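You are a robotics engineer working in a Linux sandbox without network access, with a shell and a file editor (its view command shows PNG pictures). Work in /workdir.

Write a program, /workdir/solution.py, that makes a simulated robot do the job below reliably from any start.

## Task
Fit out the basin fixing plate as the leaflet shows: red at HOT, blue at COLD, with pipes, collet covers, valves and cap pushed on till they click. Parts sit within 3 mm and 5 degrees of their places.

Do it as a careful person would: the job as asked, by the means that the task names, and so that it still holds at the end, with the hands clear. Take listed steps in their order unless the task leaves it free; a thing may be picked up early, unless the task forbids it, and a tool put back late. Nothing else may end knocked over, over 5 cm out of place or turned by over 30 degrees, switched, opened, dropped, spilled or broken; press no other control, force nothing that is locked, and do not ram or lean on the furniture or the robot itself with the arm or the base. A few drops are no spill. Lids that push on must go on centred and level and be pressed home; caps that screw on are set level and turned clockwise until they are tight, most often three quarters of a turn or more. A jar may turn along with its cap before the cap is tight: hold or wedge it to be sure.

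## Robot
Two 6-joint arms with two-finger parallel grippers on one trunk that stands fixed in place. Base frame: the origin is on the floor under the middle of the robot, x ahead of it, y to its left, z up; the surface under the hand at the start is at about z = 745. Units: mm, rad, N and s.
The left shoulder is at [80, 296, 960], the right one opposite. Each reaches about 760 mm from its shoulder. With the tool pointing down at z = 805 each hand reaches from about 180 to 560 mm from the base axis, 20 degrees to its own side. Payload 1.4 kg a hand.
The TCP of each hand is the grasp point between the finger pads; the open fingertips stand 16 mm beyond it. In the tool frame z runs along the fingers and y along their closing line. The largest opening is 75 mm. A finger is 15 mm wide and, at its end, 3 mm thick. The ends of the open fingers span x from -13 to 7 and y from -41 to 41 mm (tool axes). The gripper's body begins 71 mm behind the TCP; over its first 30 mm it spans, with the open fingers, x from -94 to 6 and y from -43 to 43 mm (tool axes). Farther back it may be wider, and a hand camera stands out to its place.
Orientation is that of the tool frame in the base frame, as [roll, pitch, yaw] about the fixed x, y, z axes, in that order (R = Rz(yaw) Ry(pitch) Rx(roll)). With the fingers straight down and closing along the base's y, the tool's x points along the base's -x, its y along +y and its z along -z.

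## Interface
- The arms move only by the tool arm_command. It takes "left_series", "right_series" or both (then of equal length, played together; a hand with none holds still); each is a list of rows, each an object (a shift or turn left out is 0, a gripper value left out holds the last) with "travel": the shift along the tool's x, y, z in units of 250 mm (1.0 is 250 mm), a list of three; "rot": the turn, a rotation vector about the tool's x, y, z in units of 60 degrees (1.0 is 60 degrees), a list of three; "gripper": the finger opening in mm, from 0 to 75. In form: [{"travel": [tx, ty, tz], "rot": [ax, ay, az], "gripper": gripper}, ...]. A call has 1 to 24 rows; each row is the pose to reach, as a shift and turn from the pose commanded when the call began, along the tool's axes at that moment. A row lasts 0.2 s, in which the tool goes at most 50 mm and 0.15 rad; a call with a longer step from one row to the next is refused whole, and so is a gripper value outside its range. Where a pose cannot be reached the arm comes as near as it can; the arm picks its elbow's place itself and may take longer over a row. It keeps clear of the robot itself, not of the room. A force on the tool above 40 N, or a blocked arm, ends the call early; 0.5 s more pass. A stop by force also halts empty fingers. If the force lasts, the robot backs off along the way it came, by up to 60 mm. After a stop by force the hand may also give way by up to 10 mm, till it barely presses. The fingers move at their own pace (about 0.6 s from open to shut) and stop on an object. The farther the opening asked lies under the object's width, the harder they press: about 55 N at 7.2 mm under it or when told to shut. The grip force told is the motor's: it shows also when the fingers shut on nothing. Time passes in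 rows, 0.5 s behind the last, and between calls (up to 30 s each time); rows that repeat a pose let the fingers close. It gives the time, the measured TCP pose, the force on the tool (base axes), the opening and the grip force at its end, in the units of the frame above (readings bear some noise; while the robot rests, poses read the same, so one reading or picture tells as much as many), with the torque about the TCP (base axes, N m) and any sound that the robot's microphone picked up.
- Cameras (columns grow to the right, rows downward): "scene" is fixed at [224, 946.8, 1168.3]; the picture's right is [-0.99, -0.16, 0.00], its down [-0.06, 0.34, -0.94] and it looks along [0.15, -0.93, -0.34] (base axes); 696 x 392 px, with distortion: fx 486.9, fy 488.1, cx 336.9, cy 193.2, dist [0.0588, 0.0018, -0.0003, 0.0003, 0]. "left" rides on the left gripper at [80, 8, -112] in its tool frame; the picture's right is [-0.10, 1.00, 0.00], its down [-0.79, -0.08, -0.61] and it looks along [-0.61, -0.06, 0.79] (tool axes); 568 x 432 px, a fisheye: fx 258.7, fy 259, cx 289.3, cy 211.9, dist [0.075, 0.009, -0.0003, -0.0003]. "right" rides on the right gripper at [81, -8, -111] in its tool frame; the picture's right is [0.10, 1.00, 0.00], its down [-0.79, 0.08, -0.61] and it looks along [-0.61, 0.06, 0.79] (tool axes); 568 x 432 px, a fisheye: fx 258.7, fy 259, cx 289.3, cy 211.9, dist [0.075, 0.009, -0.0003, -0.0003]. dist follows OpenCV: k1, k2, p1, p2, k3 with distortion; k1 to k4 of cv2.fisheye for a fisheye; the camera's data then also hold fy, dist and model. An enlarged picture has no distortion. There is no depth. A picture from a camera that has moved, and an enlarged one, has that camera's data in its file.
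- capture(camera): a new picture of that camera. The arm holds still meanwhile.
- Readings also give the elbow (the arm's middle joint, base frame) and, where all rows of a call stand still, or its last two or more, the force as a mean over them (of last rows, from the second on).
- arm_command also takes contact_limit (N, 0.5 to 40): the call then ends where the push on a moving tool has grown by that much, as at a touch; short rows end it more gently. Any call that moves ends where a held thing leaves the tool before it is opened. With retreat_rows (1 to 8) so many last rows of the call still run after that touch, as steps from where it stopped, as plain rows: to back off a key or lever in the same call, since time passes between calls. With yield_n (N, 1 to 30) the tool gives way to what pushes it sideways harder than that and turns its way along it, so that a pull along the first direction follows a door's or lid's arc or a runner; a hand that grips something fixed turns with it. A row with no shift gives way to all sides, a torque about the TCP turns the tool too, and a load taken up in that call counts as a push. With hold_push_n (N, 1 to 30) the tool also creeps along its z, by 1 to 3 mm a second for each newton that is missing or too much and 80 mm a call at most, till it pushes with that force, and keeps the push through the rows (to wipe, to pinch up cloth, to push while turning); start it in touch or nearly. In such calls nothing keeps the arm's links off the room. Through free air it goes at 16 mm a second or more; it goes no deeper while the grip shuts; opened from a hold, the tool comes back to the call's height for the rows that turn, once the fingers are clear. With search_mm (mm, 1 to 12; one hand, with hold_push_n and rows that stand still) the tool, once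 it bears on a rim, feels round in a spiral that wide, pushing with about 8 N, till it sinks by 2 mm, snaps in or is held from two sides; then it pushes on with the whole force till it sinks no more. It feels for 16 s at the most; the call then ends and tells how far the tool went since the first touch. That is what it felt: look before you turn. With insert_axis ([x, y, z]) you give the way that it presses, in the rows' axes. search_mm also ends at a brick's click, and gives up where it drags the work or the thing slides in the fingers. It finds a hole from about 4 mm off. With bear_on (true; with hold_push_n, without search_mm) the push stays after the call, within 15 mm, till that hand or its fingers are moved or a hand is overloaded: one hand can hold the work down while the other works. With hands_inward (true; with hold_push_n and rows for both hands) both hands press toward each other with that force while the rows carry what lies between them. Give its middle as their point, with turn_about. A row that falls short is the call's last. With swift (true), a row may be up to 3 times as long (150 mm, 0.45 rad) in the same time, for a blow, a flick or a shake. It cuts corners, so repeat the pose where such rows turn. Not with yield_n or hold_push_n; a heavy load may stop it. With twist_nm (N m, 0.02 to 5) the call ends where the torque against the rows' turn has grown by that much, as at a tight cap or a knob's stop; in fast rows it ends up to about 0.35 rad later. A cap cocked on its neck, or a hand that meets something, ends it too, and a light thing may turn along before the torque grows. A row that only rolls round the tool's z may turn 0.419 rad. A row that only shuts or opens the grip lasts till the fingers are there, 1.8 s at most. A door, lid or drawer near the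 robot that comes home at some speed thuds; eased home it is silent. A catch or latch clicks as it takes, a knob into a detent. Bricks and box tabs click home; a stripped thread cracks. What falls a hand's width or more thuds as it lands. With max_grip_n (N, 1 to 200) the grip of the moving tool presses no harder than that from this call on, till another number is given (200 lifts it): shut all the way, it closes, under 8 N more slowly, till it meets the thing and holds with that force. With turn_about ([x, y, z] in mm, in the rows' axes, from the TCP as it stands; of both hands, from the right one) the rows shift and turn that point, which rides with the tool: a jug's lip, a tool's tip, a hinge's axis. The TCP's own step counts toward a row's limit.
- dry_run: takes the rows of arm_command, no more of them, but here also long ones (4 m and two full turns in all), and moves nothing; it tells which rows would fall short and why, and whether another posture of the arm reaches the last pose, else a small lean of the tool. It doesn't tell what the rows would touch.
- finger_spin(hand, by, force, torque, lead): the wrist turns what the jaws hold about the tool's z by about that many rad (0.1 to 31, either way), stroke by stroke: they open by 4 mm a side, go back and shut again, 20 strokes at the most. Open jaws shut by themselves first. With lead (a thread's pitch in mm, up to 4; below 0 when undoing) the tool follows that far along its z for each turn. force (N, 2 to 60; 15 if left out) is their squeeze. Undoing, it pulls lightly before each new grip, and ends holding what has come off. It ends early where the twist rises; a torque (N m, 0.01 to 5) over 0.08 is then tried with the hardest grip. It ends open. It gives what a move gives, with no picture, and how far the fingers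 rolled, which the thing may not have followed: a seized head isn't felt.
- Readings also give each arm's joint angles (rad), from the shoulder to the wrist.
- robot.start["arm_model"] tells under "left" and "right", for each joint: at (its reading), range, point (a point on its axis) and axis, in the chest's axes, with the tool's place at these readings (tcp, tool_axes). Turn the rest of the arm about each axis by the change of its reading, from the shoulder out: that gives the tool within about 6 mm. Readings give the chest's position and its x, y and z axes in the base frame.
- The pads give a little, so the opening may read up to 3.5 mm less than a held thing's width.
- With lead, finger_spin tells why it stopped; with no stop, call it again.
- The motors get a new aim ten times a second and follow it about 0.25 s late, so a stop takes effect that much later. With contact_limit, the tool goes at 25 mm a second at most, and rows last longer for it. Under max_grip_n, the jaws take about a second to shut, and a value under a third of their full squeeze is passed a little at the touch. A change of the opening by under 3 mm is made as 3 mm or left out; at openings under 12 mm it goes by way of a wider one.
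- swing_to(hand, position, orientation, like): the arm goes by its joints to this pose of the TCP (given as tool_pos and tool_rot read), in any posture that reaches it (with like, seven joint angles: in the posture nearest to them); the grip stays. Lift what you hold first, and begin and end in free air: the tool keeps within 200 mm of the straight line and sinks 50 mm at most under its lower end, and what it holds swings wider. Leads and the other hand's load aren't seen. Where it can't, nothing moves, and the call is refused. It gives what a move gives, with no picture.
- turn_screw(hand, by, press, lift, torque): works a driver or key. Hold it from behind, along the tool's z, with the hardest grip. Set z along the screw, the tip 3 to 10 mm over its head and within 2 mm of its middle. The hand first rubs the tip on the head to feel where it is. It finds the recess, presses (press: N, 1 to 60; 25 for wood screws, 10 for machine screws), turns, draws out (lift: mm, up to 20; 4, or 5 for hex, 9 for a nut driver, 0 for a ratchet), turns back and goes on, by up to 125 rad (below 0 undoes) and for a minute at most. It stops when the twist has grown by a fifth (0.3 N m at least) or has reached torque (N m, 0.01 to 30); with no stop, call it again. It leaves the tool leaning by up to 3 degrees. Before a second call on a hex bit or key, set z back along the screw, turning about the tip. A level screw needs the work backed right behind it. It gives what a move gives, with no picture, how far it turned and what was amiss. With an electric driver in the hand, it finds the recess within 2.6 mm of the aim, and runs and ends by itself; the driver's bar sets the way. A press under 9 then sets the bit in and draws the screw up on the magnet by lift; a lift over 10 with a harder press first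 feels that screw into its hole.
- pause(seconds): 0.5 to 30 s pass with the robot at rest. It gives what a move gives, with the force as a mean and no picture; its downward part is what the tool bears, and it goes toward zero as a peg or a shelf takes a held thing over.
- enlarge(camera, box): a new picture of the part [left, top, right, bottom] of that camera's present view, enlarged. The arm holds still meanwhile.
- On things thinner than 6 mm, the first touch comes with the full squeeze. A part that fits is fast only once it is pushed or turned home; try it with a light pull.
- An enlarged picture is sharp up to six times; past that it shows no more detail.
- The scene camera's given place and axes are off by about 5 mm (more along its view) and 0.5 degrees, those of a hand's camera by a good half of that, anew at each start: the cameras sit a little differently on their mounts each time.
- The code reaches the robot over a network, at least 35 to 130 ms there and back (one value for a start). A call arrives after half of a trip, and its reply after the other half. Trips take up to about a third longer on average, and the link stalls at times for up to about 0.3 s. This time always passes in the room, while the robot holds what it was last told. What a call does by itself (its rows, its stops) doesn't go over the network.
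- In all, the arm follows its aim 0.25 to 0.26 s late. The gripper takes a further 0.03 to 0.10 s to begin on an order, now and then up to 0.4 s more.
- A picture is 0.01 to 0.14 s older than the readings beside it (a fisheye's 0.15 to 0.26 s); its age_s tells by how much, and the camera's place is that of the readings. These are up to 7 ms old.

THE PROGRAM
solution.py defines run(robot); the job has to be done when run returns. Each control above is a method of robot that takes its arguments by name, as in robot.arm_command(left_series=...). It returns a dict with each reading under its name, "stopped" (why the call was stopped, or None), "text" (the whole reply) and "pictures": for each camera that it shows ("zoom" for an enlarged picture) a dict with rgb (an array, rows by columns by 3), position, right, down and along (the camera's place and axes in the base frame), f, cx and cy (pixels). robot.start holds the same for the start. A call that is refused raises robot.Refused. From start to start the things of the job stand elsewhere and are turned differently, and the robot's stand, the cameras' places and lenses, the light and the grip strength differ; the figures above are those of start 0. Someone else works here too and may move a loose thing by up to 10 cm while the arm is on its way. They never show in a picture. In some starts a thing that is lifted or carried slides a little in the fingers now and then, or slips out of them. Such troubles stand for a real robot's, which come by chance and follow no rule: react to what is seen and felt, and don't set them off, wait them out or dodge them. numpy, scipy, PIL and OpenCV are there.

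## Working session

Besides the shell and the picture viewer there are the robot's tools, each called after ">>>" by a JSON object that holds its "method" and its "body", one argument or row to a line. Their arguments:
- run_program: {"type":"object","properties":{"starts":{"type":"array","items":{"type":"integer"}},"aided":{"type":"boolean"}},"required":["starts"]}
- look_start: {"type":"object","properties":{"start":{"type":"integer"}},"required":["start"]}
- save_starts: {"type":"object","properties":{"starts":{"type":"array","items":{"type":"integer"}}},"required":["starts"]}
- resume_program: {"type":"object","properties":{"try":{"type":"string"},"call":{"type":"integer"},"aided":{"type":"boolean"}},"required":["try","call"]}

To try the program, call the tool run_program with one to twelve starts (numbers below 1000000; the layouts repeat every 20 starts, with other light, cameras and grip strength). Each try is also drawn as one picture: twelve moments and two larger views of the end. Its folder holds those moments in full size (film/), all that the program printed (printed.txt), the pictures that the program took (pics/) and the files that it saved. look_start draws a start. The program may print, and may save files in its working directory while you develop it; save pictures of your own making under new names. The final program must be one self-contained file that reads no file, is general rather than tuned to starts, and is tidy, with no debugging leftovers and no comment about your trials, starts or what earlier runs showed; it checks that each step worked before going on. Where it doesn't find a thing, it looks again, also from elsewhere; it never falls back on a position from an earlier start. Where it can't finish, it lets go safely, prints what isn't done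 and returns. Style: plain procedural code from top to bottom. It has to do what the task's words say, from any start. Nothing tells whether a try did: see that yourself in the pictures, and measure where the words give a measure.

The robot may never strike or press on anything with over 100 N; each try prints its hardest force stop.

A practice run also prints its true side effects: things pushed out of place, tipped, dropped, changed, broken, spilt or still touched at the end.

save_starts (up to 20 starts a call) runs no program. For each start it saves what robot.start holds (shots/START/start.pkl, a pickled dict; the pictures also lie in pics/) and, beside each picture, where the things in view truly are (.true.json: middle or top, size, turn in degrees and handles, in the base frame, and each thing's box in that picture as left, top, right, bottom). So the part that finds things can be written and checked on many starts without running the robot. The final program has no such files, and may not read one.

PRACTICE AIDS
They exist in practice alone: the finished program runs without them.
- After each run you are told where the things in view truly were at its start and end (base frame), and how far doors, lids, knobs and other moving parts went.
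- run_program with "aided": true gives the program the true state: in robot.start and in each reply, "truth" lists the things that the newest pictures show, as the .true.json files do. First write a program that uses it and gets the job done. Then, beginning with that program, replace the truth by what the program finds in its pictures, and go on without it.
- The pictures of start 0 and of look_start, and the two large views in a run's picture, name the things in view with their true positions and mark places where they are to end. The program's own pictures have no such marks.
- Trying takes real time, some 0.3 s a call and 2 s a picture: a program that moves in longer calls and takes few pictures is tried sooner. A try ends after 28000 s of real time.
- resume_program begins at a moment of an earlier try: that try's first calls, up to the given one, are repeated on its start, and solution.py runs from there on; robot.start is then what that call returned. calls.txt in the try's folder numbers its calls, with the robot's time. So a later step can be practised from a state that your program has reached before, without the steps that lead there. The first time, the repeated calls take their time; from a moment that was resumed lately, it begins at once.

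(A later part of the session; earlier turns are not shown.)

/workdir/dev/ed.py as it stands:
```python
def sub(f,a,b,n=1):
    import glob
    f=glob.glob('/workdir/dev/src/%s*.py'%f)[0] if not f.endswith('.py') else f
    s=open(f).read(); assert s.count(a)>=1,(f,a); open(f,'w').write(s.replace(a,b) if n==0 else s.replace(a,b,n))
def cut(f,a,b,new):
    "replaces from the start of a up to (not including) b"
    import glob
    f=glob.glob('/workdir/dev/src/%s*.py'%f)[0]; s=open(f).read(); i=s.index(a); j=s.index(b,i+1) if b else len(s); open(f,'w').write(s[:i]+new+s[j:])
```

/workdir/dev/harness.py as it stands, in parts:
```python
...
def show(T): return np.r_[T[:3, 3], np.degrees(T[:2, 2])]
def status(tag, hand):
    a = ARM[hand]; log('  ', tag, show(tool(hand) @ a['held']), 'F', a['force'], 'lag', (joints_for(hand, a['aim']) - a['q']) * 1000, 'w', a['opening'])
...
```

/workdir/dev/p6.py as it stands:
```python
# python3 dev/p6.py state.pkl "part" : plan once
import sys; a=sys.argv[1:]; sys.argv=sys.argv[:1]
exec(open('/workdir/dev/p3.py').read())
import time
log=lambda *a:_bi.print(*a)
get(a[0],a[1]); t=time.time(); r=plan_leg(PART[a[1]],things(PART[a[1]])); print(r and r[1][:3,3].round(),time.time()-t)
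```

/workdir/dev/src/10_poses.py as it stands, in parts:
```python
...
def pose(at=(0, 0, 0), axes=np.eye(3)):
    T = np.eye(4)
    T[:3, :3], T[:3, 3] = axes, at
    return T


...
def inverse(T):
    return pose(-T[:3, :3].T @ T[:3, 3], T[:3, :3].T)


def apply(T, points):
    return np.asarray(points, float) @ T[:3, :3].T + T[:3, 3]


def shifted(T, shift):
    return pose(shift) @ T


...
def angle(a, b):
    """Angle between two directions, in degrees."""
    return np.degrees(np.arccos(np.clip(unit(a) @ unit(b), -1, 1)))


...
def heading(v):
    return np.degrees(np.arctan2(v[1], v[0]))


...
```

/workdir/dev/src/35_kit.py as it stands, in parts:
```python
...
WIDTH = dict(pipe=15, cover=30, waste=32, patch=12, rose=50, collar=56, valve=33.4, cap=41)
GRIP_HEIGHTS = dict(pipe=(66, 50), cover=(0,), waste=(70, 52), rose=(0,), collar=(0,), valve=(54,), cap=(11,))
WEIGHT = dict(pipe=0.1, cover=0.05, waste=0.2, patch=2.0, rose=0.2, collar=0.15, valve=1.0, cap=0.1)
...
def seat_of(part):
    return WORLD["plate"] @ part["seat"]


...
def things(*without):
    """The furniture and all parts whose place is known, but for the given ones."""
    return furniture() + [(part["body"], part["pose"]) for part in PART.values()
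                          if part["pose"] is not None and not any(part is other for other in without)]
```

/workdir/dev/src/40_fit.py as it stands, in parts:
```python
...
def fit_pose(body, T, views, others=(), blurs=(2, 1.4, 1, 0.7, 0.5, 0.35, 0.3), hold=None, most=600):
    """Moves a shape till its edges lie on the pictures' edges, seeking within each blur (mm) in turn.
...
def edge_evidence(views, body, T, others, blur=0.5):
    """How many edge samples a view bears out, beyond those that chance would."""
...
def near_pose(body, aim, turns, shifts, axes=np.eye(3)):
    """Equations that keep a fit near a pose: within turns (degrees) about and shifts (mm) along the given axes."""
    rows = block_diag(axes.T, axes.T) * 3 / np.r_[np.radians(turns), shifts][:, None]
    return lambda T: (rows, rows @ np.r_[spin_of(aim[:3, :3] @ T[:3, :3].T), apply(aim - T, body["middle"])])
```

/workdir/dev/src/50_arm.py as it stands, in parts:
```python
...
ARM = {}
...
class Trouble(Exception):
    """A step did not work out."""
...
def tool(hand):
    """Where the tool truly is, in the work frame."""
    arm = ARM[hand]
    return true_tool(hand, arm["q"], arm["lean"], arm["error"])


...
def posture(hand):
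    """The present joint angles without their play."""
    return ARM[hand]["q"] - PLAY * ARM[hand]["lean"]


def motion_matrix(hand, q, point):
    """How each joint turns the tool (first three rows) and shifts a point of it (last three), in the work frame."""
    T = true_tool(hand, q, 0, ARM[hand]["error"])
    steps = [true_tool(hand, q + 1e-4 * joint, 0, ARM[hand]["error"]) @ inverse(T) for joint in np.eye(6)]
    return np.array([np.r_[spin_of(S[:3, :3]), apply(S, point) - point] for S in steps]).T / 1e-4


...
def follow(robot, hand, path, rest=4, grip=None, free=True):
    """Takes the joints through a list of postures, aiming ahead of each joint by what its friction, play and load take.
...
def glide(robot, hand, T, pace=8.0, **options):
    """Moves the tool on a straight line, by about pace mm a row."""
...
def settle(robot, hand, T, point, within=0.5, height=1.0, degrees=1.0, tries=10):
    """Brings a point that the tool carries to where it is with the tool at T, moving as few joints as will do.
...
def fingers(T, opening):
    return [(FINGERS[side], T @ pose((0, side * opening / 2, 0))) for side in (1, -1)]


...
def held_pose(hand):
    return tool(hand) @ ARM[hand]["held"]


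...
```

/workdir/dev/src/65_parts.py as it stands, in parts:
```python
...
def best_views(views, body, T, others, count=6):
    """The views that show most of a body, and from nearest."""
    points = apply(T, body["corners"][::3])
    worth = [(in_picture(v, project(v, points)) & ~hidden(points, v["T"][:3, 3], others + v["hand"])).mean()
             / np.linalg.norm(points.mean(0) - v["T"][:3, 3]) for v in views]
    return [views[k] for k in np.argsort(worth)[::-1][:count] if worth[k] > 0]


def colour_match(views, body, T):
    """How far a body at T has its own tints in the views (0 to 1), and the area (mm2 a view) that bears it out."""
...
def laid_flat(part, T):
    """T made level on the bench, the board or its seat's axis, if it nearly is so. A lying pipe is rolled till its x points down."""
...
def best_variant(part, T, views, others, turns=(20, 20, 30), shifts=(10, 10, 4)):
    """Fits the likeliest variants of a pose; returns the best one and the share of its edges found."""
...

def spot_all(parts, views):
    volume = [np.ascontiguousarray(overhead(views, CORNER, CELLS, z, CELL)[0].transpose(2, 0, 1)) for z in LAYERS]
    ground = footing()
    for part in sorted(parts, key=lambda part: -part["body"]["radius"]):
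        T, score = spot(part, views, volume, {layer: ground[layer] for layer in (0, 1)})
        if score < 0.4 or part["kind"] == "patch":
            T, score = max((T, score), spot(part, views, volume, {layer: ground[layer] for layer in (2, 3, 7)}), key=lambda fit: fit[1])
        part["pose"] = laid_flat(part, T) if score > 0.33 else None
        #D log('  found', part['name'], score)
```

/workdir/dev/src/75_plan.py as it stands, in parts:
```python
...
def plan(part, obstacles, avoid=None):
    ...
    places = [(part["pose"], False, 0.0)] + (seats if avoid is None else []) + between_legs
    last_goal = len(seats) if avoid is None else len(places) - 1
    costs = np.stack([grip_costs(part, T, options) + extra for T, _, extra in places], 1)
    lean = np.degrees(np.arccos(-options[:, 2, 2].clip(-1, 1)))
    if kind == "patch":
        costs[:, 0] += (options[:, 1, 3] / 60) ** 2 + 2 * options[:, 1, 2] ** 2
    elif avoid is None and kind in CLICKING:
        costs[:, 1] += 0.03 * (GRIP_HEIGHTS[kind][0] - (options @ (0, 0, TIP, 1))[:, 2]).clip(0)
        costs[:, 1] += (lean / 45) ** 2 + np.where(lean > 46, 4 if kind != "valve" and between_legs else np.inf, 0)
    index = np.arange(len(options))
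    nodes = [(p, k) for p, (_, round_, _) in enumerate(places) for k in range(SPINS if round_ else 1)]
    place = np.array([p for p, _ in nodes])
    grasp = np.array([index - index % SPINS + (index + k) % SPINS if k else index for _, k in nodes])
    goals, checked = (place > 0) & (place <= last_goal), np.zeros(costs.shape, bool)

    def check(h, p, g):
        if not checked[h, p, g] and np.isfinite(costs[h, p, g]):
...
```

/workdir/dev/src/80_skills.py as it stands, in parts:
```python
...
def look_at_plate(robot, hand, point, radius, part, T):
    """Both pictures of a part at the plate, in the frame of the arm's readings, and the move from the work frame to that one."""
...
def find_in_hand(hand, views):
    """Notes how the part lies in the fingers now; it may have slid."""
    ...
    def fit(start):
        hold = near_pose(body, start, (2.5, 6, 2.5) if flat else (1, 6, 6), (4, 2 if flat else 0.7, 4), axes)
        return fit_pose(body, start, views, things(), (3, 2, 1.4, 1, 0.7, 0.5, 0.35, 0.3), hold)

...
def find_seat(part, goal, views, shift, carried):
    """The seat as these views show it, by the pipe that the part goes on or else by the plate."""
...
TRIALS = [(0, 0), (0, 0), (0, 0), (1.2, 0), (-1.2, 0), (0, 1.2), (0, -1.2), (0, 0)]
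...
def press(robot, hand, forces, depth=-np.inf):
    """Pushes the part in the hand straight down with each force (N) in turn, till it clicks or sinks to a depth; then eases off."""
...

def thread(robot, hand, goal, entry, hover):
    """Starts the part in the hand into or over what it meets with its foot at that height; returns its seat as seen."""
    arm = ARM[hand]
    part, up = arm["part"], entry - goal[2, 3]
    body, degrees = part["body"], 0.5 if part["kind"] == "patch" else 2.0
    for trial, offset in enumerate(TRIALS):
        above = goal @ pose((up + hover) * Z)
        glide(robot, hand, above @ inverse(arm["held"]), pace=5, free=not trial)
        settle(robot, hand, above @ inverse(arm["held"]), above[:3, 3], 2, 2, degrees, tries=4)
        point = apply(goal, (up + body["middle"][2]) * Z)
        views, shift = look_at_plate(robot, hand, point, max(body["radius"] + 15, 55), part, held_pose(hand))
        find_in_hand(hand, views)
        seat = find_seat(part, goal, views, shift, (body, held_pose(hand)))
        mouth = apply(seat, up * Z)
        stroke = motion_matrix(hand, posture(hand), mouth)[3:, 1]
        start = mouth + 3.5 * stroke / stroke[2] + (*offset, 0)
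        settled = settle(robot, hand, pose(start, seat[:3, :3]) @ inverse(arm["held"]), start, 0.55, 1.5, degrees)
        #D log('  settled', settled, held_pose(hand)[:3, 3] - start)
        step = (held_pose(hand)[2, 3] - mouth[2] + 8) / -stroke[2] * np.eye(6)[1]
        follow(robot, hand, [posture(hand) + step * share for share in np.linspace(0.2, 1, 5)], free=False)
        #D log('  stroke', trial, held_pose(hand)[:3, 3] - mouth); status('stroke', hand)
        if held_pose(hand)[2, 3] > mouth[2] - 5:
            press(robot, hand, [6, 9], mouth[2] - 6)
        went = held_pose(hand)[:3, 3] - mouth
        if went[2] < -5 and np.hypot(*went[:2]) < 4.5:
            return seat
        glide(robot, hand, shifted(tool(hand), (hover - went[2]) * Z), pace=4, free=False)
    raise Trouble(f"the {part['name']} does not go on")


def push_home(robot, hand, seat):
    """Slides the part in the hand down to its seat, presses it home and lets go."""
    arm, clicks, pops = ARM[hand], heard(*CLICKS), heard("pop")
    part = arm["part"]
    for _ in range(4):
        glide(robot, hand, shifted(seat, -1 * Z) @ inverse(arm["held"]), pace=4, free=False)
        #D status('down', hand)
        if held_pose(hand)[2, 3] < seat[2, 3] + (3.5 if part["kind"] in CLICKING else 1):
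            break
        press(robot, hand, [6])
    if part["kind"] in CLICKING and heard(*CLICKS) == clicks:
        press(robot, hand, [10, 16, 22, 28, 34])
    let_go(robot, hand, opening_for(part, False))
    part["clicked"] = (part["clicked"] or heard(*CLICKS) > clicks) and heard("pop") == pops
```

```bash
cd /workdir && tail -qn1 runs/022_start*/log.txt; python3 dev/sm.py 022; for s in 21 23 24 13; do echo "--- $s"; awk '/==== collar/{f=1} /==== blue valve/{f=0} f' runs/022_start$s/log.txt | grep -E "plan|in hand|stroke|press|down|eased|home|heard|PRINT" | cut -c1-170; done
```

```text
[699 1611s] real 2350 s, waiting 1939 s
[263 705s] real 966 s, waiting 689 s
[495 1047s] real 1686 s, waiting 1460 s
[577 1278s] real 1960 s, waiting 1666 s
[478 1066s] real 1708 s, waiting 1467 s
[224 581s] real 887 s, waiting 638 s
-- 7 repi@50: l23t!h | blpi@78: r30t!h | recoco@115: r38t!h | blcoco@158: r23t!h | wapi@187: r105><190 no grip was found for the waste pipe.>S<199 no grip was found for the waste pipe.>S<207 no grip was found for the waste pipe.>S<215 no grip was found for the waste pipe.>S<223 no grip was found for the waste pipe.> FAIL <224 gave up at waste pipe> | end 224
-- 13 repi@49: l30t!hhh | blpi@88: r45tt!h | recoco@144: r-30> l30t!h | blcoco@193: l38S l38t!h | wapi@229: r45> l30t!hhh | pa@290: Htt{334 right OOR: row 1 (row 1: the arm can't}hh | horo@342: l30th | coro@365: l38th | co@406: l45th | reva@429: l60> l30t!h | blva@480: r-38> l38tt<529 a place is out of reach.>S l38 l38tt<588 a place is out of reach.>SSSSS<645 the blue valve was not found.>SSSSS<698 the blue valve was not found.> FAIL <699 gave up at blue valve> | end 699
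-- 14 repi@50: l23t!h | blpi@83: r38t!hhh | recoco@120: l30S l15 l15tt!h | blcoco@181: r30t!h | wapi@None:<211 no grip was found for the waste pipe.>S<221 no grip was found for the waste pipe.>S<231 no grip was found for the waste pipe.>S<241 no grip was found for the waste pipe.>S<251 no grip was found for the waste pipe.>S<261 no grip was found for the waste pipe.> FAIL <263 gave up at waste pipe> | end 263
-- 21 repi@49: l23t!hh | blpi@79: r30t!h | recoco@113: l23t!h | blcoco@148: r30t!h | wapi@186: r38t!h | pa@216: Htth | horo@278: l23th | coro@302: l38th | co@326: r38th | reva@358: l68> l23t!h | blva@415: r-30tt!h | ca@462: r45t!h  | end 495
-- 23 repi@49: l23t!h | blpi@80: r30t!h | recoco@113: r38t!h | blcoco@138: r23t!h | wapi@164: r128> l-60> l30t!h | pa@236: l90tth | horo@274: l30th | coro@295: r23th | co@323: r30th | reva@352: l60> l30t!h | blva@399: r98> r-45t{449 right OOR: row 2 (row 2: joint 4 at it}{456 right OOR: row 2 (row 2: joint 4 at it}t<470 a place is out of reach.>S l-52> r30t!h | ca@547: r30t!h  | end 577
-- 24 repi@50: l38t!h | blpi@82: r38t!h | recoco@113: r8> l30t!h | blcoco@164: r38t!h | wapi@188: r-52> l38t!h | pa@241: l90ttth | horo@291: l38th | coro@319: r38th | co@346: l45th | reva@367: l-52> l38t!h | blva@414: r38t!h | ca@447: r45t!h  | end 478
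--- 21
[358 772s] plan red valve 8.66 [('left', 68, ([-53, 339, 0], 0)), ('left', 23, 'seat')] spots 627
[371 808s]   in hand [0.52, 0.53] shift [-1.   0.1 -0.7] turn [-0.3  1.   4.6]
[377 820s]    set down [-47.4 339.8   1.5  -1.7  -0.1] F [-2.5 -0.2  4.5] lag [ -1.4  10.9  -8.2 -37.6   0.   -3.8] w 32.4
[379 824s] plan red valve 4.2 [('left', 23, 'seat')] spots 27
[396 864s]   in hand [0.6, 0.6] shift [-1.2  0.5  0.7] turn [ 0.  -0.4 -0.3]
[407 883s]   stroke 0 [-2.2  1.  -9.1]
[407 883s]    stroke [ -2.1  70.9 114.    1.6  -0.4] F [ 2.  -0.2  2.2] lag [-2.3 20.6 -5.7 -1.1  3.  -2.3] w 32.9
[408 885s]    down [ -1.5  70.6 104.9  -0.2   0. ] F [10.8 -3.4  2.4] lag [  5.4 -24.4   6.  -13.2   2.  -11.3] w 32.9
[409 886s]    press 10 [ -2.4  71.  103.6   0.   -0. ] F [ 5.7 -1.7 11.5] lag [ 0.7 51.6 42.5 38.6 -4.6  1.1] w 32.9
[410 888s]    >> arm_command {} ['heard: snap']
[410 888s]    press 16 [ -3.4  71.  101.5   0.2  -0.1] F [ 1.2 -0.7 15.6] lag [ 1.2 87.7 56.8 68.5 -7.8  1.1] w 32.9
[411 890s]    eased [ -1.8  70.4 102.9  -0.2   0.1] F [ 5.3 -1.3  3.3] lag [-0.1  0.8  5.3  1.  -0.3  1.1] w 32.9
[415 894s]   home? red valve 0.59 [-0.9 -0.3  1.2 -0.3 -0. ] twist -0.14
[415 894s] plan blue valve 6.6 [('right', -30, 'seat')] spots 702
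[431 930s]   in hand [0.56, 0.56] shift [-1.  -0.1 -4.7] turn [-0.5  1.4  2.3]
[436 940s]   stroke 0 [ 0.9  3.5 -2.3]
[436 940s]    stroke [  0.6 -67.2 121.1   2.   -0.8] F [-9.5 -3.6 -0.7] lag [  1.5  23.9  -6.4  -9.2 -11.5  -6.2] w 32.9
[437 941s]    press 6 [ -0.5 -75.5 105.2   2.9   1.8] F [-1.1 -0.1  2. ] lag [-0.  21.  11.9 15.5 24.5  0.4] w 32.9
[438 943s]    eased [ -0.9 -75.6 104.6   3.    1.8] F [-11.5  -3.5  -3.9] lag [ -0.3  -0.4  -1.7 -12.   -3.    0.6] w 32.9
[442 948s]   in hand [0.57, 0.57] shift [-4.3  0.1  0.5] turn [0.1 4.5 0.3]
[453 967s]   stroke 1 [-0.4 -0.5 -6.7]
[453 967s]    stroke [ -0.3 -71.6 116.8   0.6  -0.5] F [-5.3 -2.2  0. ] lag [ -0.3  14.9  -4.2 -12.6 -15.6   5. ] w 32.9
[454 969s]    down [  0.5 -71.  103.9  -0.1  -0.2] F [-3.6 -0.4  0. ] lag [ -1.5  21.7 -10.6 -22.7   5.4 -12.9] w 32.9
[455 970s]    press 10 [ -0.2 -72.3 101.3   0.1   0.2] F [ 6.   2.  10.3] lag [-1.5 59.3 29.1 53.8 85.6 -0.5] w 32.9
[456 972s]    press 16 [ -2.1 -73.1  98.8   0.4   0.4] F [-0.2  0.2 14.9] lag [ -0.7  98.8  44.7  88.8 143.3   1. ] w 32.9
[457 974s]    >> arm_command {} ['heard: snap']
[457 974s]    press 22 [ -3.6 -74.5  95.4   0.8   0.8] F [-1.2 -0.4 19.8] lag [ -0.8 134.7  62.1 118.3 199.1   0.4] w 32.9
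[458 976s]    eased [ -0.8 -71.4 101.4  -0.1  -0.1] F [-7.4 -2.5 -1.6] lag [  0.3   8.9 -11.7   8.7   8.   -1.2] w 32.9
[462 980s]   home? blue valve 0.62 [ 0.1 -0.2 -0.3 -0.5  0.2] twist 0.82
--- 23
[352 788s] plan red valve 8.23 [('left', 60, ([-25, 291, 0], 0)), ('left', 30, 'seat')] spots 552
[365 822s]   in hand [0.5, 0.5] shift [ 0.6 -0.4 -0.5] turn [-0.5 -1.3  2.6]
[369 830s]    set down [-24.9 291.2   1.   -0.   -0.3] F [-2.4  0.3  4.5] lag [ -1.7  21.2  -4.  -34.5   2.6  -2.5] w 32.5
[371 835s] plan red valve 4.45 [('left', 30, 'seat')] spots 24
[388 876s]   in hand [0.62, 0.62] shift [0.2 0.2 0.7] turn [-0.5 -0.2 -0. ]
[390 881s]   stroke 0 [-0.7  0.4 -9. ]
[390 881s]    stroke [ -1.   71.7 114.7   1.8  -0.6] F [-6.7  4.  -2.8] lag [ -3.2  17.2 -18.1  -0.3  -3.2  -6.3] w 32.2
[391 884s]    down [ -0.1  71.6 105.9  -0.1   0.1] F [ 9.7 -5.2  2.8] lag [  5.7 -29.7   3.  -23.8  14.7  13.3] w 32.2
[392 885s]    press 10 [ -2.6  72.8 102.2   0.4  -0.1] F [-3.  2.  6.] lag [ -1.7  63.6  16.2  83.2 -11.7  -3. ] w 32.2
[393 887s]    press 16 [ -4.1  73.  100.8   0.7  -0.3] F [-3.3  1.5 12.3] lag [  1.1  97.9  41.1 118.9 -14.9   0.5] w 32.2
[394 889s]    >> arm_command {} ['heard: snap']
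[394 889s]    press 22 [-4.5 73.3 98.2  1.2 -0.5] F [-0.1 -0.4 19.1] lag [ -0.3 124.4  76.3 149.6 -22.2  -0.4] w 32.2
[395 890s]    eased [ -1.9  71.9 103.    0.5  -0.2] F [-5.7  3.1 -3.1] lag [ 0.2  9.6 -9.6  9.3 -6.4 -2.8] w 32.2
[399 894s]   home? red valve 0.62 [-0.5 -0.2  1.  -0.1 -0.1] twist -0.22
[399 894s] plan blue valve 11.51 [('right', 98, ([-100, -356, 13], 85)), ('right', -45, 'seat')] spots 602
[413 928s]   in hand [0.43, 0.43] shift [0.6 1.2 0.4] turn [2.1 0.2 2.6]
[418 938s]    set down [ -97.5 -357.1   13.5  -28.8  -49.3] F [-3.   1.   4.9] lag [  0.6  20.6   0.8 -20.1  -0.6   8.1] w 32.2
[420 942s] plan blue valve 5.82 [('right', -45, 'seat')] spots 602
[439 988s]   in hand [0.39, 0.61] shift [ 9.2 -0.4 -2.6] turn [ -0.4 -12.2  -8.2]
[444 998s]   stroke 0 [0.1 0.1 0.8]
[444 998s]    stroke [ -0.1 -70.8 124.4  -0.7   1. ] F [-8.2  0.3  1.6] lag [ 4.2 32.3 -6.   0.8 -3.3  7.8] w 32.2
[445 1000s]    press 6 [  0.1 -71.9 123.6  -0.7   1.5] F [-5.8  1.   3.9] lag [ 2.7 29.1 12.5 -7.7 82.8  1.6] w 32.2
[446 1001s]    press 9 [  0.3 -72.2 122.5  -0.7   1.8] F [ 5.9 -1.1  8.4] lag [  1.6  43.8  25.9 -13.7 128.9   1.6] w 32.2
[447 1003s]    eased [  0.3 -71.5 124.2  -0.7   1.4] F [-0.2 -0.1 -0.5] lag [  3.4  -0.5 -15.8   7.6   4.9   0.1] w 32.2
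[455 1012s]   in hand [0.63, 0.63] shift [ 3.5 -0.4  0.5] turn [ 0.1 -4.  -3.8]
[466 1032s]   stroke 1 [-12.2   0.4   2.7]
[466 1032s]    stroke [-12.9 -70.1 125.5  -5.1 -18.3] F [-5.9  2.   4.4] lag [ -9.3  22.3 -15.5 -25.2  23.4   7.5] w 32.1
[467 1033s]    press 6 [-14.2 -69.9 123.5  -4.6 -18.7] F [-2.6 -0.9  7.1] lag [ -3.2  38.  -24.9  -7.1 121.2   3.5] w 32.1
[468 1035s]    press 9 [-14.  -70.2 123.6  -4.8 -18.6] F [-7.6  2.3  9.9] lag [ -2.7  61.2 -27.7  -8.7 171.5  -2.1] w 32.1
[469 1037s]    eased [-12.8 -68.6 126.   -4.5 -20.4] F [ 8.7 -4.5  0.2] lag [ -5.4  -4.4 -31.2  15.5  41.6   2.8] w 32.1
[470 1039s] PRINT Trying again: a place is out of reach.
[482 1064s]    set down [-213.8  -81.9    1.8  -28.5   49.5] F [ 0.5 -0.1  5. ] lag [ -2.1  19.4  20.7 -16.4   8.5  -7.4] w 32.1
[493 1093s] plan blue valve 8.12 [('left', -52, ([-230, 159, -12], 0)), ('right', 30, 'seat')] spots 602
[508 1133s]   in hand [0.49, 0.49] shift [-1.6  0.3 -2.3] turn [-0.6  1.4  3.7]
[510 1139s]    set down [-229.   159.   -11.7   -0.2    0.2] F [-6.2  0.7  3.2] lag [  5.5  15.  -10.5  -4.6  -6.6  -4.8] w 32.2
[512 1143s] plan blue valve 4.35 [('right', 30, 'seat')] spots 26
[532 1194s]   in hand [0.57, 0.57] shift [0.1 0.4 0.2] turn [-0.2 -0.2  0.4]
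[539 1207s]   stroke 0 [-1.2 -0.2 -7.4]
[539 1207s]    stroke [ -0.4 -69.  116.    1.    1.2] F [-1.9 -1.9  0.9] lag [  0.8  17.3   3.  -12.1   6.8  -9.5] w 32.9
[540 1209s]    down [  0.5 -69.7 104.4   0.1   0.3] F [9.  5.1 2. ] lag [ -7.6 -31.5  24.7 -33.9 -12.5 -12.2] w 32.9
[541 1211s]    press 10 [ -1.9 -70.7 102.4   0.4   0.5] F [-1.8 -0.2  8.8] lag [ -3.4  68.5  33.8  79.6 -20.   -4.8] w 32.9
[542 1212s]    >> arm_command {} ['heard: snap']
[542 1212s]    press 16 [ -4.3 -71.8 100.7   1.    0.8] F [-4.5 -1.7 14.1] lag [ -3.1  99.6  64.4 111.3 -31.3  -5.6] w 32.9
[543 1214s]    eased [ -0.5 -69.9 102.4   0.3   0.4] F [-1.8 -0.1  1.2] lag [-4.   1.9  8.7  9.2 -4.2 -7. ] w 32.9
[547 1218s]   home? blue valve 0.59 [-0.2  0.2  0.7 -0.3 -0. ] twist 0.09
--- 24
[367 834s] plan red valve 9.14 [('left', -52, ([-215, 187, -12], 0)), ('left', 38, 'seat')] spots 902
[381 865s]   in hand [0.55, 0.55] shift [-3.6 -0.  -1.4] turn [-0.6  3.1  3.6]
[386 876s]    set down [-214.9  187.   -11.1   -0.    -0.1] F [-1.6  2.2  3.1] lag [ 3.9 17.3 -0.4 -4.4 11.8 -0.5] w 32.8
[388 880s] plan red valve 4.67 [('left', 38, 'seat')] spots 38
[403 917s]   in hand [0.6, 0.6] shift [-0.4  0.4  0.8] turn [-0.5 -0.1  0.4]
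[405 922s]   stroke 0 [ -0.9   0.7 -10.8]
[405 922s]    stroke [ -1.4  71.3 112.3   1.5  -0.1] F [-8.8  3.  -3.6] lag [ -1.6  13.  -10.4 -10.2   5.7  -1.2] w 32.0
[406 924s]    down [ -0.5  71.4 105.2   0.    0.2] F [10.6 -3.1  2.3] lag [  6.2 -25.   14.6 -30.3  15.5 -11.3] w 32.0
[407 926s]    press 10 [ -2.8  72.4 103.3   0.5  -0. ] F [-2.7  1.   8.8] lag [  1.1  70.6  40.7 106.5  -4.8   1.5] w 32.0
[408 928s]    press 16 [ -5.3  73.7 101.1   1.   -0.3] F [-0.8  1.5 14.9] lag [  1.4 110.3  66.2 162.6  -8.1   3.5] w 32.0
[409 930s]    >> arm_command {} ['heard: snap']
[409 930s]    press 22 [-7.  74.4 96.9  1.7 -0.6] F [-3.3  1.5 18.8] lag [  3.1 141.6  98.  214.4 -13.9   5.1] w 32.0
[410 932s]    eased [ -0.8  71.7 102.9   0.2   0. ] F [-9.   2.6 -2.5] lag [ 2.4 12.3 -4.2 23.9  4.  -2.4] w 32.0
[414 936s]   home? red valve 0.63 [-0.1  0.2  0.6 -0.2 -0.1] twist -0.25
[414 936s] plan blue valve 4.81 [('right', 38, 'seat')] spots 38
[429 971s]   in hand [0.59, 0.59] shift [ 0.2 -0.2  0.3] turn [-0.3 -0.3 -0.4]
[438 987s]   stroke 0 [-0.7 -0.2 -6.3]
[438 987s]    stroke [ -0.7 -69.  116.3   1.4   1. ] F [-4.8 -2.5 -2. ] lag [ -1.4  19.3 -13.4  -9.4   0.2  -2.2] w 32.8
[439 990s]    down [  0.4 -69.1 104.3   0.3   0.3] F [10.4  4.9  3.4] lag [ -0.8 -34.8  40.1 -57.   12.1   9.2] w 32.8
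[440 992s]    press 10 [ -1.6 -70.  101.7   1.    0.5] F [-5.8 -2.9  6.5] lag [-1.1 67.1 44.9 99.3  8.6  0.1] w 32.8
[441 993s]    press 16 [ -3.8 -71.1  99.3   1.6   0.8] F [-0.3 -0.9 13.9] lag [ -2.  104.   76.  150.2  12.3   0.8] w 32.8
[442 995s]    >> arm_command {} ['heard: snap']
[442 995s]    press 22 [ -6.7 -72.8  94.4   2.1   1.2] F [-1.9 -1.4 19.4] lag [ -1.6 145.3  87.3 212.3  13.6   0.8] w 32.8
[443 997s]    eased [ -0.8 -69.9 101.6   0.7   0.5] F [-4.5 -2.2  0.8] lag [-0.2 13.5 -2.2 15.7  3.7 -2.5] w 32.8
[447 1002s]   home? blue valve 0.61 [ 0.4  0.7  0.4 -0.2 -0.3] twist 0.05
--- 13
[429 914s] plan red valve 9.14 [('left', 60, ([-206, -121, -12], 0)), ('left', 30, 'seat')] spots 902
[442 940s]   in hand [0.58, 0.58] shift [-0.6  0.2  0.7] turn [-0.7 -0.1  0.4]
[447 950s]    set down [-202.6 -124.5  -11.3   -0.8    0.8] F [-1.2  1.8  3.6] lag [ -3.3  14.9  -7.  -32.    3.8  -5. ] w 33.1
[449 955s] plan red valve 4.52 [('left', 30, 'seat')] spots 38
[465 993s]   in hand [0.6, 0.6] shift [0.5 1.1 0.9] turn [ 0.4 -0.6 -0.3]
[471 1004s]   stroke 0 [-0.8  0.  -8.5]
[471 1004s]    stroke [ -1.2  70.5 114.3   1.2  -0. ] F [-5.3  0.  -0.9] lag [ -1.9  18.5  -6.4 -18.8   0.3   2.4] w 32.2
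[472 1006s]    down [ -0.3  70.9 104.6  -0.    0. ] F [11.9 -3.1  2. ] lag [ -2.4 -35.1  16.2 -33.9  -0.8 -13.2] w 32.2
[473 1008s]    press 10 [ -1.9  71.4 103.5   0.3  -0.1] F [ 0.4 -1.5  8.8] lag [-1.  61.7 38.8 72.8  3.8  1.1] w 32.2
[474 1010s]    press 16 [ -3.8  71.9 102.1   0.6  -0.2] F [ 2.9  0.1 16.3] lag [ -0.7 100.2  60.7 115.6   5.7   3.2] w 32.2
[475 1011s]    >> arm_command {} ['heard: snap']
[475 1011s]    press 22 [-6.1 72.6 99.9  1.1 -0.4] F [-2.8  1.2 20.7] lag [ -2.2 138.3  80.3 156.1   3.8   1.8] w 32.2
[476 1013s]    eased [ -1.3  71.5 102.7   0.1  -0.1] F [-1.7  0.3  2.2] lag [ 1.1  4.  -2.2 13.8  3.9 -4.2] w 32.2
[480 1017s]   home? red valve 0.61 [-0.1 -0.1  0.6 -0.2  0.1] twist 0.0
[480 1017s] plan blue valve 8.8 [('right', -38, ([-206, -281, -12], 0)), ('left', 38, 'seat')] spots 902
[494 1049s]   in hand [0.47, 0.47] shift [-0.  -0.4 -3.4] turn [-0.6 -0.9 -2.2]
[496 1054s]    set down [-206.  -281.8  -13.1   -0.     0.2] F [-2.4 -0.1  1.4] lag [  1.8  14.4   8.6   1.6 -23.3  -5.1] w 32.0
[498 1058s] plan blue valve 5.04 [('left', 38, 'seat')] spots 38
[513 1096s]   in hand [0.57, 0.57] shift [-0.7  0.1  1.2] turn [-0.6 -0.4 -0.3]
[516 1102s]   stroke 0 [-0.5 -0.2 -3. ]
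[516 1102s]    stroke [  0.  -71.1 121.1   1.2   0.9] F [-0.5  1.2  2.2] lag [  0.4  32.6 -10.3 -15.7  -6.6  -0.3] w 32.9
[517 1104s]    press 6 [ -6.2 -67.7 107.5   2.9   0.1] F [ 2.  -1.9  1.5] lag [  0.9  38.9 -18.5  69.   -1.2   0.7] w 32.9
[518 1105s]    eased [ -5.2 -68.1 108.    2.8   0.1] F [ 3.  -1.8 -0.1] lag [ -0.1   0.3 -10.3   0.2  -1.2  -3.7] w 32.9
[522 1110s]   in hand [0.6, 0.6] shift [5.3 0.6 0.7] turn [ 0.3 -5.6  0.1]
[526 1118s]   stroke 1 [ 0.4 -0.   5.1]
[526 1118s]    stroke [  0.2 -70.2 128.3  -1.7   0.6] F [-10.    5.6   0.9] lag [ -0.2  56.4 -23.3   1.   -7.8   6.1] w 32.9
[527 1120s]    press 6 [ -0.4 -69.9 127.5  -1.6   0.5] F [-6.   2.7  3.1] lag [-0.4 54.  -1.6 67.  -0.7  1.8] w 32.9
[528 1122s]    press 9 [ -1.4 -69.9 125.5  -1.3   0.4] F [-2.9  1.3  6.8] lag [ -1.2  80.   -1.9 102.2   0.3   3.1] w 32.9
[529 1123s]    eased [ -1.  -70.2 129.6  -1.5   0.5] F [-7.7  2.7 -2.9] lag [  0.1 -11.1  30.3 -23.5  -2.8  -2.6] w 32.9
[529 1123s] PRINT Trying again: a place is out of reach.
[537 1143s]    set down [-229.9  317.4  -11.3   -0.4   -0.3] F [-1.  -0.1  6. ] lag [  1.2  24.1   3.3 -24.5  -4.   -0.4] w 32.9
[546 1164s] plan blue valve 5.36 [('left', 38, 'seat')] spots 38
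[549 1175s] plan blue valve 5.12 [('left', 38, 'seat')] spots 38
[565 1209s]   in hand [0.58, 0.58] shift [-0.6 -0.1  0.5] turn [-0.9 -0.6 -0.2]
[570 1219s]   stroke 0 [-1.8  1.  -2.4]
[570 1219s]    stroke [ -1.  -69.8 121.6   0.7   0.6] F [-5.   2.9 -0.6] lag [ -3.   30.  -27.6  -4.    0.4   5.3] w 32.9
[571 1220s]    press 6 [ -6.2 -67.  111.4   2.1  -0.1] F [-2.4  0.5  0. ] lag [ -2.   39.3 -15.3  70.5   2.1   1.2] w 32.9
[572 1222s]    eased [ -5.7 -67.1 110.8   2.   -0.1] F [ 2.  -1.3 -0.7] lag [ -2.    3.7 -24.2  11.5   0.1  -3.1] w 32.9
[577 1228s]   in hand [0.59, 0.59] shift [5.7 0.3 0.4] turn [ 0.2 -6.4 -0.6]
[588 1247s]   stroke 1 [-4.8  2.1 -8.1]
[588 1247s]    stroke [ -4.2 -68.4 115.4  -6.9   0.8] F [ 1.2 -1.3  2.2] lag [ -4.   34.3 -41.9   6.   -3.8  -9.6] w 32.9
[588 1247s] PRINT Trying again: a place is out of reach.
[645 1418s] PRINT Trying again: the blue valve was not found.
[698 1594s] PRINT Trying again: the blue valve was not found.
```

```bash
cd /workdir && cat dev/ed.py && cat dev/src/40_fit.py | sed -n 1,138p
```

```text
def sub(f,a,b,n=1):
    import glob
    f=glob.glob('/workdir/dev/src/%s*.py'%f)[0] if not f.endswith('.py') else f
    s=open(f).read(); assert s.count(a)>=1,(f,a); open(f,'w').write(s.replace(a,b) if n==0 else s.replace(a,b,n))
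def cut(f,a,b,new):
    "replaces from the start of a up to (not including) b"
    import glob
    f=glob.glob('/workdir/dev/src/%s*.py'%f)[0]; s=open(f).read(); i=s.index(a); j=s.index(b,i+1) if b else len(s); open(f,'w').write(s[:i]+new+s[j:])


# ---------------------------------------------------------------- fitting shapes to pictures

def lens_of(picture):
    return dict(focal=np.array([picture["f"], picture.get("fy", picture["f"])]),
                centre=np.array([picture["cx"], picture["cy"]]), size=np.array(picture["rgb"].shape[1::-1]),
                fisheye=np.array(picture["dist"][:4]) if picture.get("model") == "fisheye" else None)


def make_view(picture, T):
    """A picture with its lens and the camera's pose (columns: right, down, along)."""
    lab = cv2.cvtColor(picture["rgb"].astype(np.float32) / 255, cv2.COLOR_RGB2Lab)
    gain = 50 / max(np.median(lab[..., 0]), 20) * np.float32([1, 1.5, 1.5])
    return dict(lens_of(picture), T=T, rgb=picture["rgb"], lab=cv2.GaussianBlur(lab * gain, (0, 0), 0.8))


def camera_pose(picture):
    axes = np.stack([picture["right"], picture["down"], picture["along"]], 1)
    return pose(picture["position"], Rotation.from_matrix(axes).as_matrix())


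def project(view, points):
    local = apply(inverse(view["T"]), np.atleast_2d(points))
    if view["fisheye"] is None:
        return view["centre"] + view["focal"] * local[:, :2] / np.maximum(local[:, 2:], 1.0)
    theta = np.arctan2(np.linalg.norm(local[:, :2], axis=1), local[:, 2])
    bent = theta * np.polyval([*view["fisheye"][::-1], 1], theta ** 2)
    return view["centre"] + view["focal"] * unit(local[:, :2]) * bent[:, None]


def sight(view, pixels):
    """Directions of pixels in the camera's own axes."""
    flat = (np.atleast_2d(pixels) - view["centre"]) / view["focal"]
    if view["fisheye"] is None:
        return unit(np.c_[flat, np.ones(len(flat))])
    theta = bent = np.linalg.norm(flat, axis=1)
    for _ in range(10):
        theta = bent / np.polyval([*view["fisheye"][::-1], 1], theta ** 2)
    return np.c_[unit(flat) * np.sin(theta)[:, None], np.cos(theta)]


def in_picture(view, pixels, border=3):
    return (pixels > border).all(1) & (pixels < view["size"] - 1 - border).all(1)


def sample(image, pixels):
    flat = pixels.reshape(len(pixels), -1, 2).astype(np.float32)
    values = cv2.remap(image, flat, None, cv2.INTER_LINEAR, borderMode=cv2.BORDER_REPLICATE)
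    return values.reshape(pixels.shape[:-1] + image.shape[2:])


def visible_edges(view, body, T, others=(), most=600):
    """Indices of the shape's edge samples that the view shows."""
    ray = apply(inverse(T), view["T"][:3, 3]) - body["points"]
    left, right = (body["left"] * ray).sum(1) > 0, (body["right"] * ray).sum(1) > 0
    index = np.flatnonzero((left != right) | body["sharp"] & left)
    index = index[in_picture(view, project(view, apply(T, body["points"][index])))] if len(index) else index
    index = index[::1 + len(index) // (2 * most)]
    return index[~hidden(apply(T, body["points"][index]), view["T"][:3, 3], [(body, T), *others, *view.get("hand", ())])]


def edge_lines(view, points, along):
    """Pixels of edge samples, the edges' normals there and how far (px a mm) a shift moves them across."""
    pixels = project(view, points)
    slope = np.stack([project(view, points + 0.1 * axis) - pixels for axis in (X, Y, Z)], 2) / 0.1
    normal = unit(np.einsum("nij,nj->ni", slope, along))[:, ::-1] * (1, -1)
    return pixels, normal, np.einsum("ni,nij->nj", normal, slope)


def edge_profiles(view, pixels, normal, reach):
    """Offsets (px) across each edge, and how much like that edge the picture is there (0 to 1)."""
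    offsets = np.arange(-reach - 1, reach + 2)
    line = pixels[:, None] + offsets[:, None] * normal[:, None]
    side = 1.5 * normal[:, None, ::-1] * (1, -1)
    before, middle, after = (sample(view["lab"], line + k * side) for k in (-1, 0, 1))
    mean = (before + middle + after) / 3
    across = np.linalg.norm(mean[:, 2:] - mean[:, :-2], axis=2) / 2
    lengthwise = np.linalg.norm(after - before, axis=2)[:, 1:-1] / 3
    return offsets[1:-1], np.maximum(across - 0.7 * lengthwise, 0)


def edge_offsets(view, pixels, normal, blur):
    """For each sample the offset (px) to the picture's edges within about blur px, and its weight."""
    offsets, strength = edge_profiles(view, pixels, normal, int(2.5 * blur.max()) + 2)
    before, here, after = strength[:, :-2], strength[:, 1:-1], strength[:, 2:]
    peak = (here > before) & (here >= after)
    place = offsets[1:-1] + peak * 0.5 * (before - after) / np.minimum(before - 2 * here + after, -1e-6)
    vote = peak * here ** 2 / (here ** 2 + 4) * np.sqrt(here.clip(0, 9)) * np.exp(-0.5 * (place / blur[:, None]) ** 2)
    total = vote.sum(1) + 1e-9
    return (vote * place).sum(1) / total, total / (total + 0.5)


def fit_pose(body, T, views, others=(), blurs=(2, 1.4, 1, 0.7, 0.5, 0.35, 0.3), hold=None, most=600):
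    """Moves a shape till its edges lie on the pictures' edges, seeking within each blur (mm) in turn.

    hold(T) gives further equations (rows, wanted values) for the step. Returns the pose and the share of edges found.
    """
    found = 0.0
    for blur in blurs:
        middle = apply(T, body["middle"])
        rows, wanted = [np.diag([body["radius"]] * 3 + [1] * 3) * 0.3 / blur], [np.zeros(6)]
        weights = [np.zeros(most // 15 + 25)]
        for view in views:
            index = visible_edges(view, body, T, others, most)
            if len(index) < 8:
                continue
            points = apply(T, body["points"][index])
            pixels, normal, slope = edge_lines(view, points, body["along"][index] @ T[:3, :3].T)
            scale = np.linalg.norm(slope, axis=1)
            offset, weight = edge_offsets(view, pixels, normal, np.maximum(blur * scale, 0.8))
            trust = np.sqrt(weight / (1 + (0.4 * scale) ** 2))
            rows.append(trust[:, None] * np.c_[np.cross(points - middle, slope), slope])
            wanted.append(trust * offset)
            weights.append(weight)
        if hold:
            more = hold(T)
            rows, wanted = rows + [more[0]], wanted + [more[1]]
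        step = np.linalg.lstsq(np.concatenate(rows), np.concatenate(wanted), rcond=None)[0]
        T, found = nudged(T, step, middle), np.concatenate(weights).mean()
    return T, found


def edge_evidence(views, body, T, others, blur=0.5):
    """How many edge samples a view bears out, beyond those that chance would."""
    total = 0.0
    for view in views:
        index = visible_edges(view, body, T, others, 3000)
        if len(index):
            pixels, normal, slope = edge_lines(view, apply(T, body["points"][index]), body["along"][index] @ T[:3, :3].T)
            total += (edge_offsets(view, pixels, normal, np.maximum(blur * np.linalg.norm(slope, axis=1), 0.8))[1] - 0.25).sum()
    return total / max(len(views), 1)


def near_pose(body, aim, turns, shifts, axes=np.eye(3)):
    """Equations that keep a fit near a pose: within turns (degrees) about and shifts (mm) along the given axes."""
    rows = block_diag(axes.T, axes.T) * 3 / np.r_[np.radians(turns), shifts][:, None]
    return lambda T: (rows, rows @ np.r_[spin_of(aim[:3, :3] @ T[:3, :3].T), apply(aim - T, body["middle"])])
```

```bash
cd /workdir && cat > /tmp/e.py <<'EOF'
exec(open('/workdir/dev/ed.py').read())
sub('35','pipe=(66, 50), cover=(0,), waste=(70, 52)','pipe=(66, 50, 25), cover=(0,), waste=(70, 52, 34, 16)')
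sub('65','''def spot_all(parts, views):''','''def spot_on_axis(part, views):
    """The part's likeliest pose at or on the way down to its seat, and how well it suits the views."""
    body, others = part["body"], things(part)
    starts = [seat_of(part) @ pose(up * Z) for up in np.arange(0, part["entry"] - part["seat"][2, 3], 3)]
    near = best_views(views, body, starts[0], others)
    T = max(starts, key=lambda start: edge_evidence(near, body, start, others, 1.5))
    T = fit_pose(body, T, near, others, (3, 2, 1.4), near_pose(body, T, (3, 3, 10), (2, 2, 4)))[0]
    T, found = best_variant(part, T, near, others, (3, 3, 10), (2, 2, 3))
    #D log('spot on axis', part['name'], found, colour_match(near, body, T)[0], show(T), heading(T[:3, 0]))
    return T, (found - 0.08) * min(colour_match(near, body, T)[0] + 0.35, 1)


def spot_all(parts, views):''')
sub('65','''        part["pose"] = laid_flat(part, T) if score''','''        if part["last"] is not None and np.linalg.norm((part["last"] - seat_of(part))[:2, 3]) < 20:
            T, score = max((T, score), spot_on_axis(part, views), key=lambda fit: fit[1])
        part["pose"] = laid_flat(part, T) if score''')
sub('75','''        costs[:, 1] += (lean / 45) ** 2 +''','''        costs[:, 1] += 2 * (options[:, 2, 0] > 0) + (lean / 45) ** 2 +''')
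cut('80','def thread(','def push_home','''def is_over(robot, hand, mouth, point):
    """Looks whether the foot of the part in the hand is in line with a mouth, however it has swung in the fingers."""
    arm = ARM[hand]
    part, held = arm["part"], arm["held"]
    find_in_hand(hand, look_at_plate(robot, hand, point, max(part["body"]["radius"] + 15, 55), part, held_pose(hand))[0])
    off = held_pose(hand)[:3, 3] - mouth
    #D log('  over?', off)
    if np.hypot(*off[:2]) > 3.5 or off[2] > -3.5:
        return False
    arm["held"] = held
    return True


def thread(robot, hand, goal, entry, hover):
    """Starts the part in the hand into or over what it meets with its foot at that height; returns its seat as seen."""
    arm = ARM[hand]
    part, up = arm["part"], entry - goal[2, 3]
    body, degrees = part["body"], 0.5 if part["kind"] == "patch" else 2.0
    for trial, offset in enumerate(TRIALS):
        above = goal @ pose((up + hover) * Z)
        glide(robot, hand, above @ inverse(arm["held"]), pace=5, free=not trial)
        settle(robot, hand, above @ inverse(arm["held"]), above[:3, 3], 2, 2, degrees, tries=4)
        point = apply(goal, (up + body["middle"][2]) * Z)
        views, shift = look_at_plate(robot, hand, point, max(body["radius"] + 15, 55), part, held_pose(hand))
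        find_in_hand(hand, views)
        seat = find_seat(part, goal, views, shift, (body, held_pose(hand)))
        mouth = apply(seat, up * Z)
        stroke = motion_matrix(hand, posture(hand), mouth)[3:, 1]
        start = mouth + 3.5 * stroke / stroke[2] + (*offset, 0)
        settle(robot, hand, pose(start, seat[:3, :3]) @ inverse(arm["held"]), start, 0.55, 1.5, degrees)
        #D log('  settled', held_pose(hand)[:3, 3] - start, angle(held_pose(hand)[:3, 2], Z))
        if angle(held_pose(hand)[:3, 2], seat[:3, 2]) > 5:
            raise Trouble(f"the {part['name']} cannot be held upright over its seat")
        step = (held_pose(hand)[2, 3] - mouth[2] + 8) / -stroke[2] * np.eye(6)[1]
        follow(robot, hand, [posture(hand) + step * share for share in np.linspace(0.2, 1, 5)], free=False)
        #D log('  stroke', trial, held_pose(hand)[:3, 3] - mouth); status('stroke', hand)
        if held_pose(hand)[2, 3] > mouth[2] - 5:
            press(robot, hand, [3, 6, 9], mouth[2] - 5.5)
        went = held_pose(hand)[:3, 3] - mouth
        if went[2] < -5 and (np.hypot(*went[:2]) < 3.5 or is_over(robot, hand, mouth, point)):
            return seat
        glide(robot, hand, shifted(tool(hand), (hover - went[2]) * Z), pace=4, free=False)
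    raise Trouble(f"the {part['name']} does not go on")


''')
EOF
python3 /tmp/e.py && cat dev/lib.py | head -30; ls runs/022_start13/search_*; for s in 7/state_waste_pipe_190 14/state_waste_pipe_211; do python3 dev/p6.py runs/022_start$s.pkl "waste pipe"; done
```

```text
import glob,json,pickle,sys,os
import numpy as np, cv2
np.set_printoptions(precision=2,suppress=True,linewidth=200)
for _f in sorted(glob.glob('/workdir/dev/src/*.py')): exec(compile(open(_f).read().replace('#D ',''),_f,'exec'))
def loadpic(f):
    c=json.load(open(f[:-4]+'.json'));c={k:(np.array(v) if isinstance(v,list) else v) for k,v in c.items()};c['rgb']=cv2.imread(f)[...,::-1].copy();return c
def overlay(view,things,scale=1,others=(),col=(0,255,0),im=None):
    if im is None:
        im=cv2.resize(view['rgb'][...,::-1],None,fx=scale,fy=scale,interpolation=cv2.INTER_CUBIC)
        im=(255*(im/255.)**0.8).astype(np.uint8)
    for k,(b,T) in enumerate(things):
        i=visible_edges(view,b,T,[t for j,t in enumerate(things) if j!=k]+list(others),most=3000)
        if len(i):
            for u,v in (project(view,apply(T,b['points'][i]))+.5)*scale-.5:
                im[int(round(v)),int(round(u))]=col
    return im
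def montage(ims,cols,out='/tmp/m.png',size=None):
    if size: ims=[cv2.resize(i,(size,int(size*i.shape[0]/i.shape[1])),interpolation=cv2.INTER_AREA) for i in ims]
    h=max(i.shape[0] for i in ims);w=max(i.shape[1] for i in ims);M=np.zeros(((len(ims)+cols-1)//cols*h,cols*w,3),np.uint8)
    for k,i in enumerate(ims): M[k//cols*h:k//cols*h+i.shape[0],k%cols*w:k%cols*w+i.shape[1]]=i
    cv2.imwrite(out,M)
def fat(o):
    if isinstance(o,dict):
        if 'fisheye' in o and 'rgb' in o:
            rgb=cv2.imdecode(o['rgb'],1);v=make_view(dict(rgb=rgb,f=1,cx=0,cy=0),None);return {**v,**{k:x for k,x in o.items() if k!='rgb'}}
        return {k:fat(v) for k,v in o.items()}
    if isinstance(o,(list,tuple)): return type(o)(fat(v) for v in o)
    return o
def undump(f): return fat(pickle.load(open(f,'rb')))
log=print
runs/022_start13/search_202.pkl
runs/022_start13/search_546.pkl
runs/022_start13/search_601.pkl
runs/022_start13/search_612.pkl
runs/022_start13/search_623.pkl
runs/022_start13/search_634.pkl
runs/022_start13/search_645.pkl
runs/022_start13/search_654.pkl
runs/022_start13/search_665.pkl
runs/022_start13/search_676.pkl
runs/022_start13/search_687.pkl
runs/022_start13/search_698.pkl
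plan waste pipe 13.33400973502679 [('right', -90, ([-95, -289, 16], 90)), ('right', 45, 'seat')] spots 249
PRINT [-10.   3.  16.] 23.40055537223816
[-10.   3.  16.] 23.40055537223816
plan waste pipe 9.493547933347795 [('right', -38, ([-247, -253, -12], 0)), ('left', 23, 'seat')] spots 275
PRINT [-6.  0. 24.] 20.228254318237305
[-6.  0. 24.] 20.228254318237305
```

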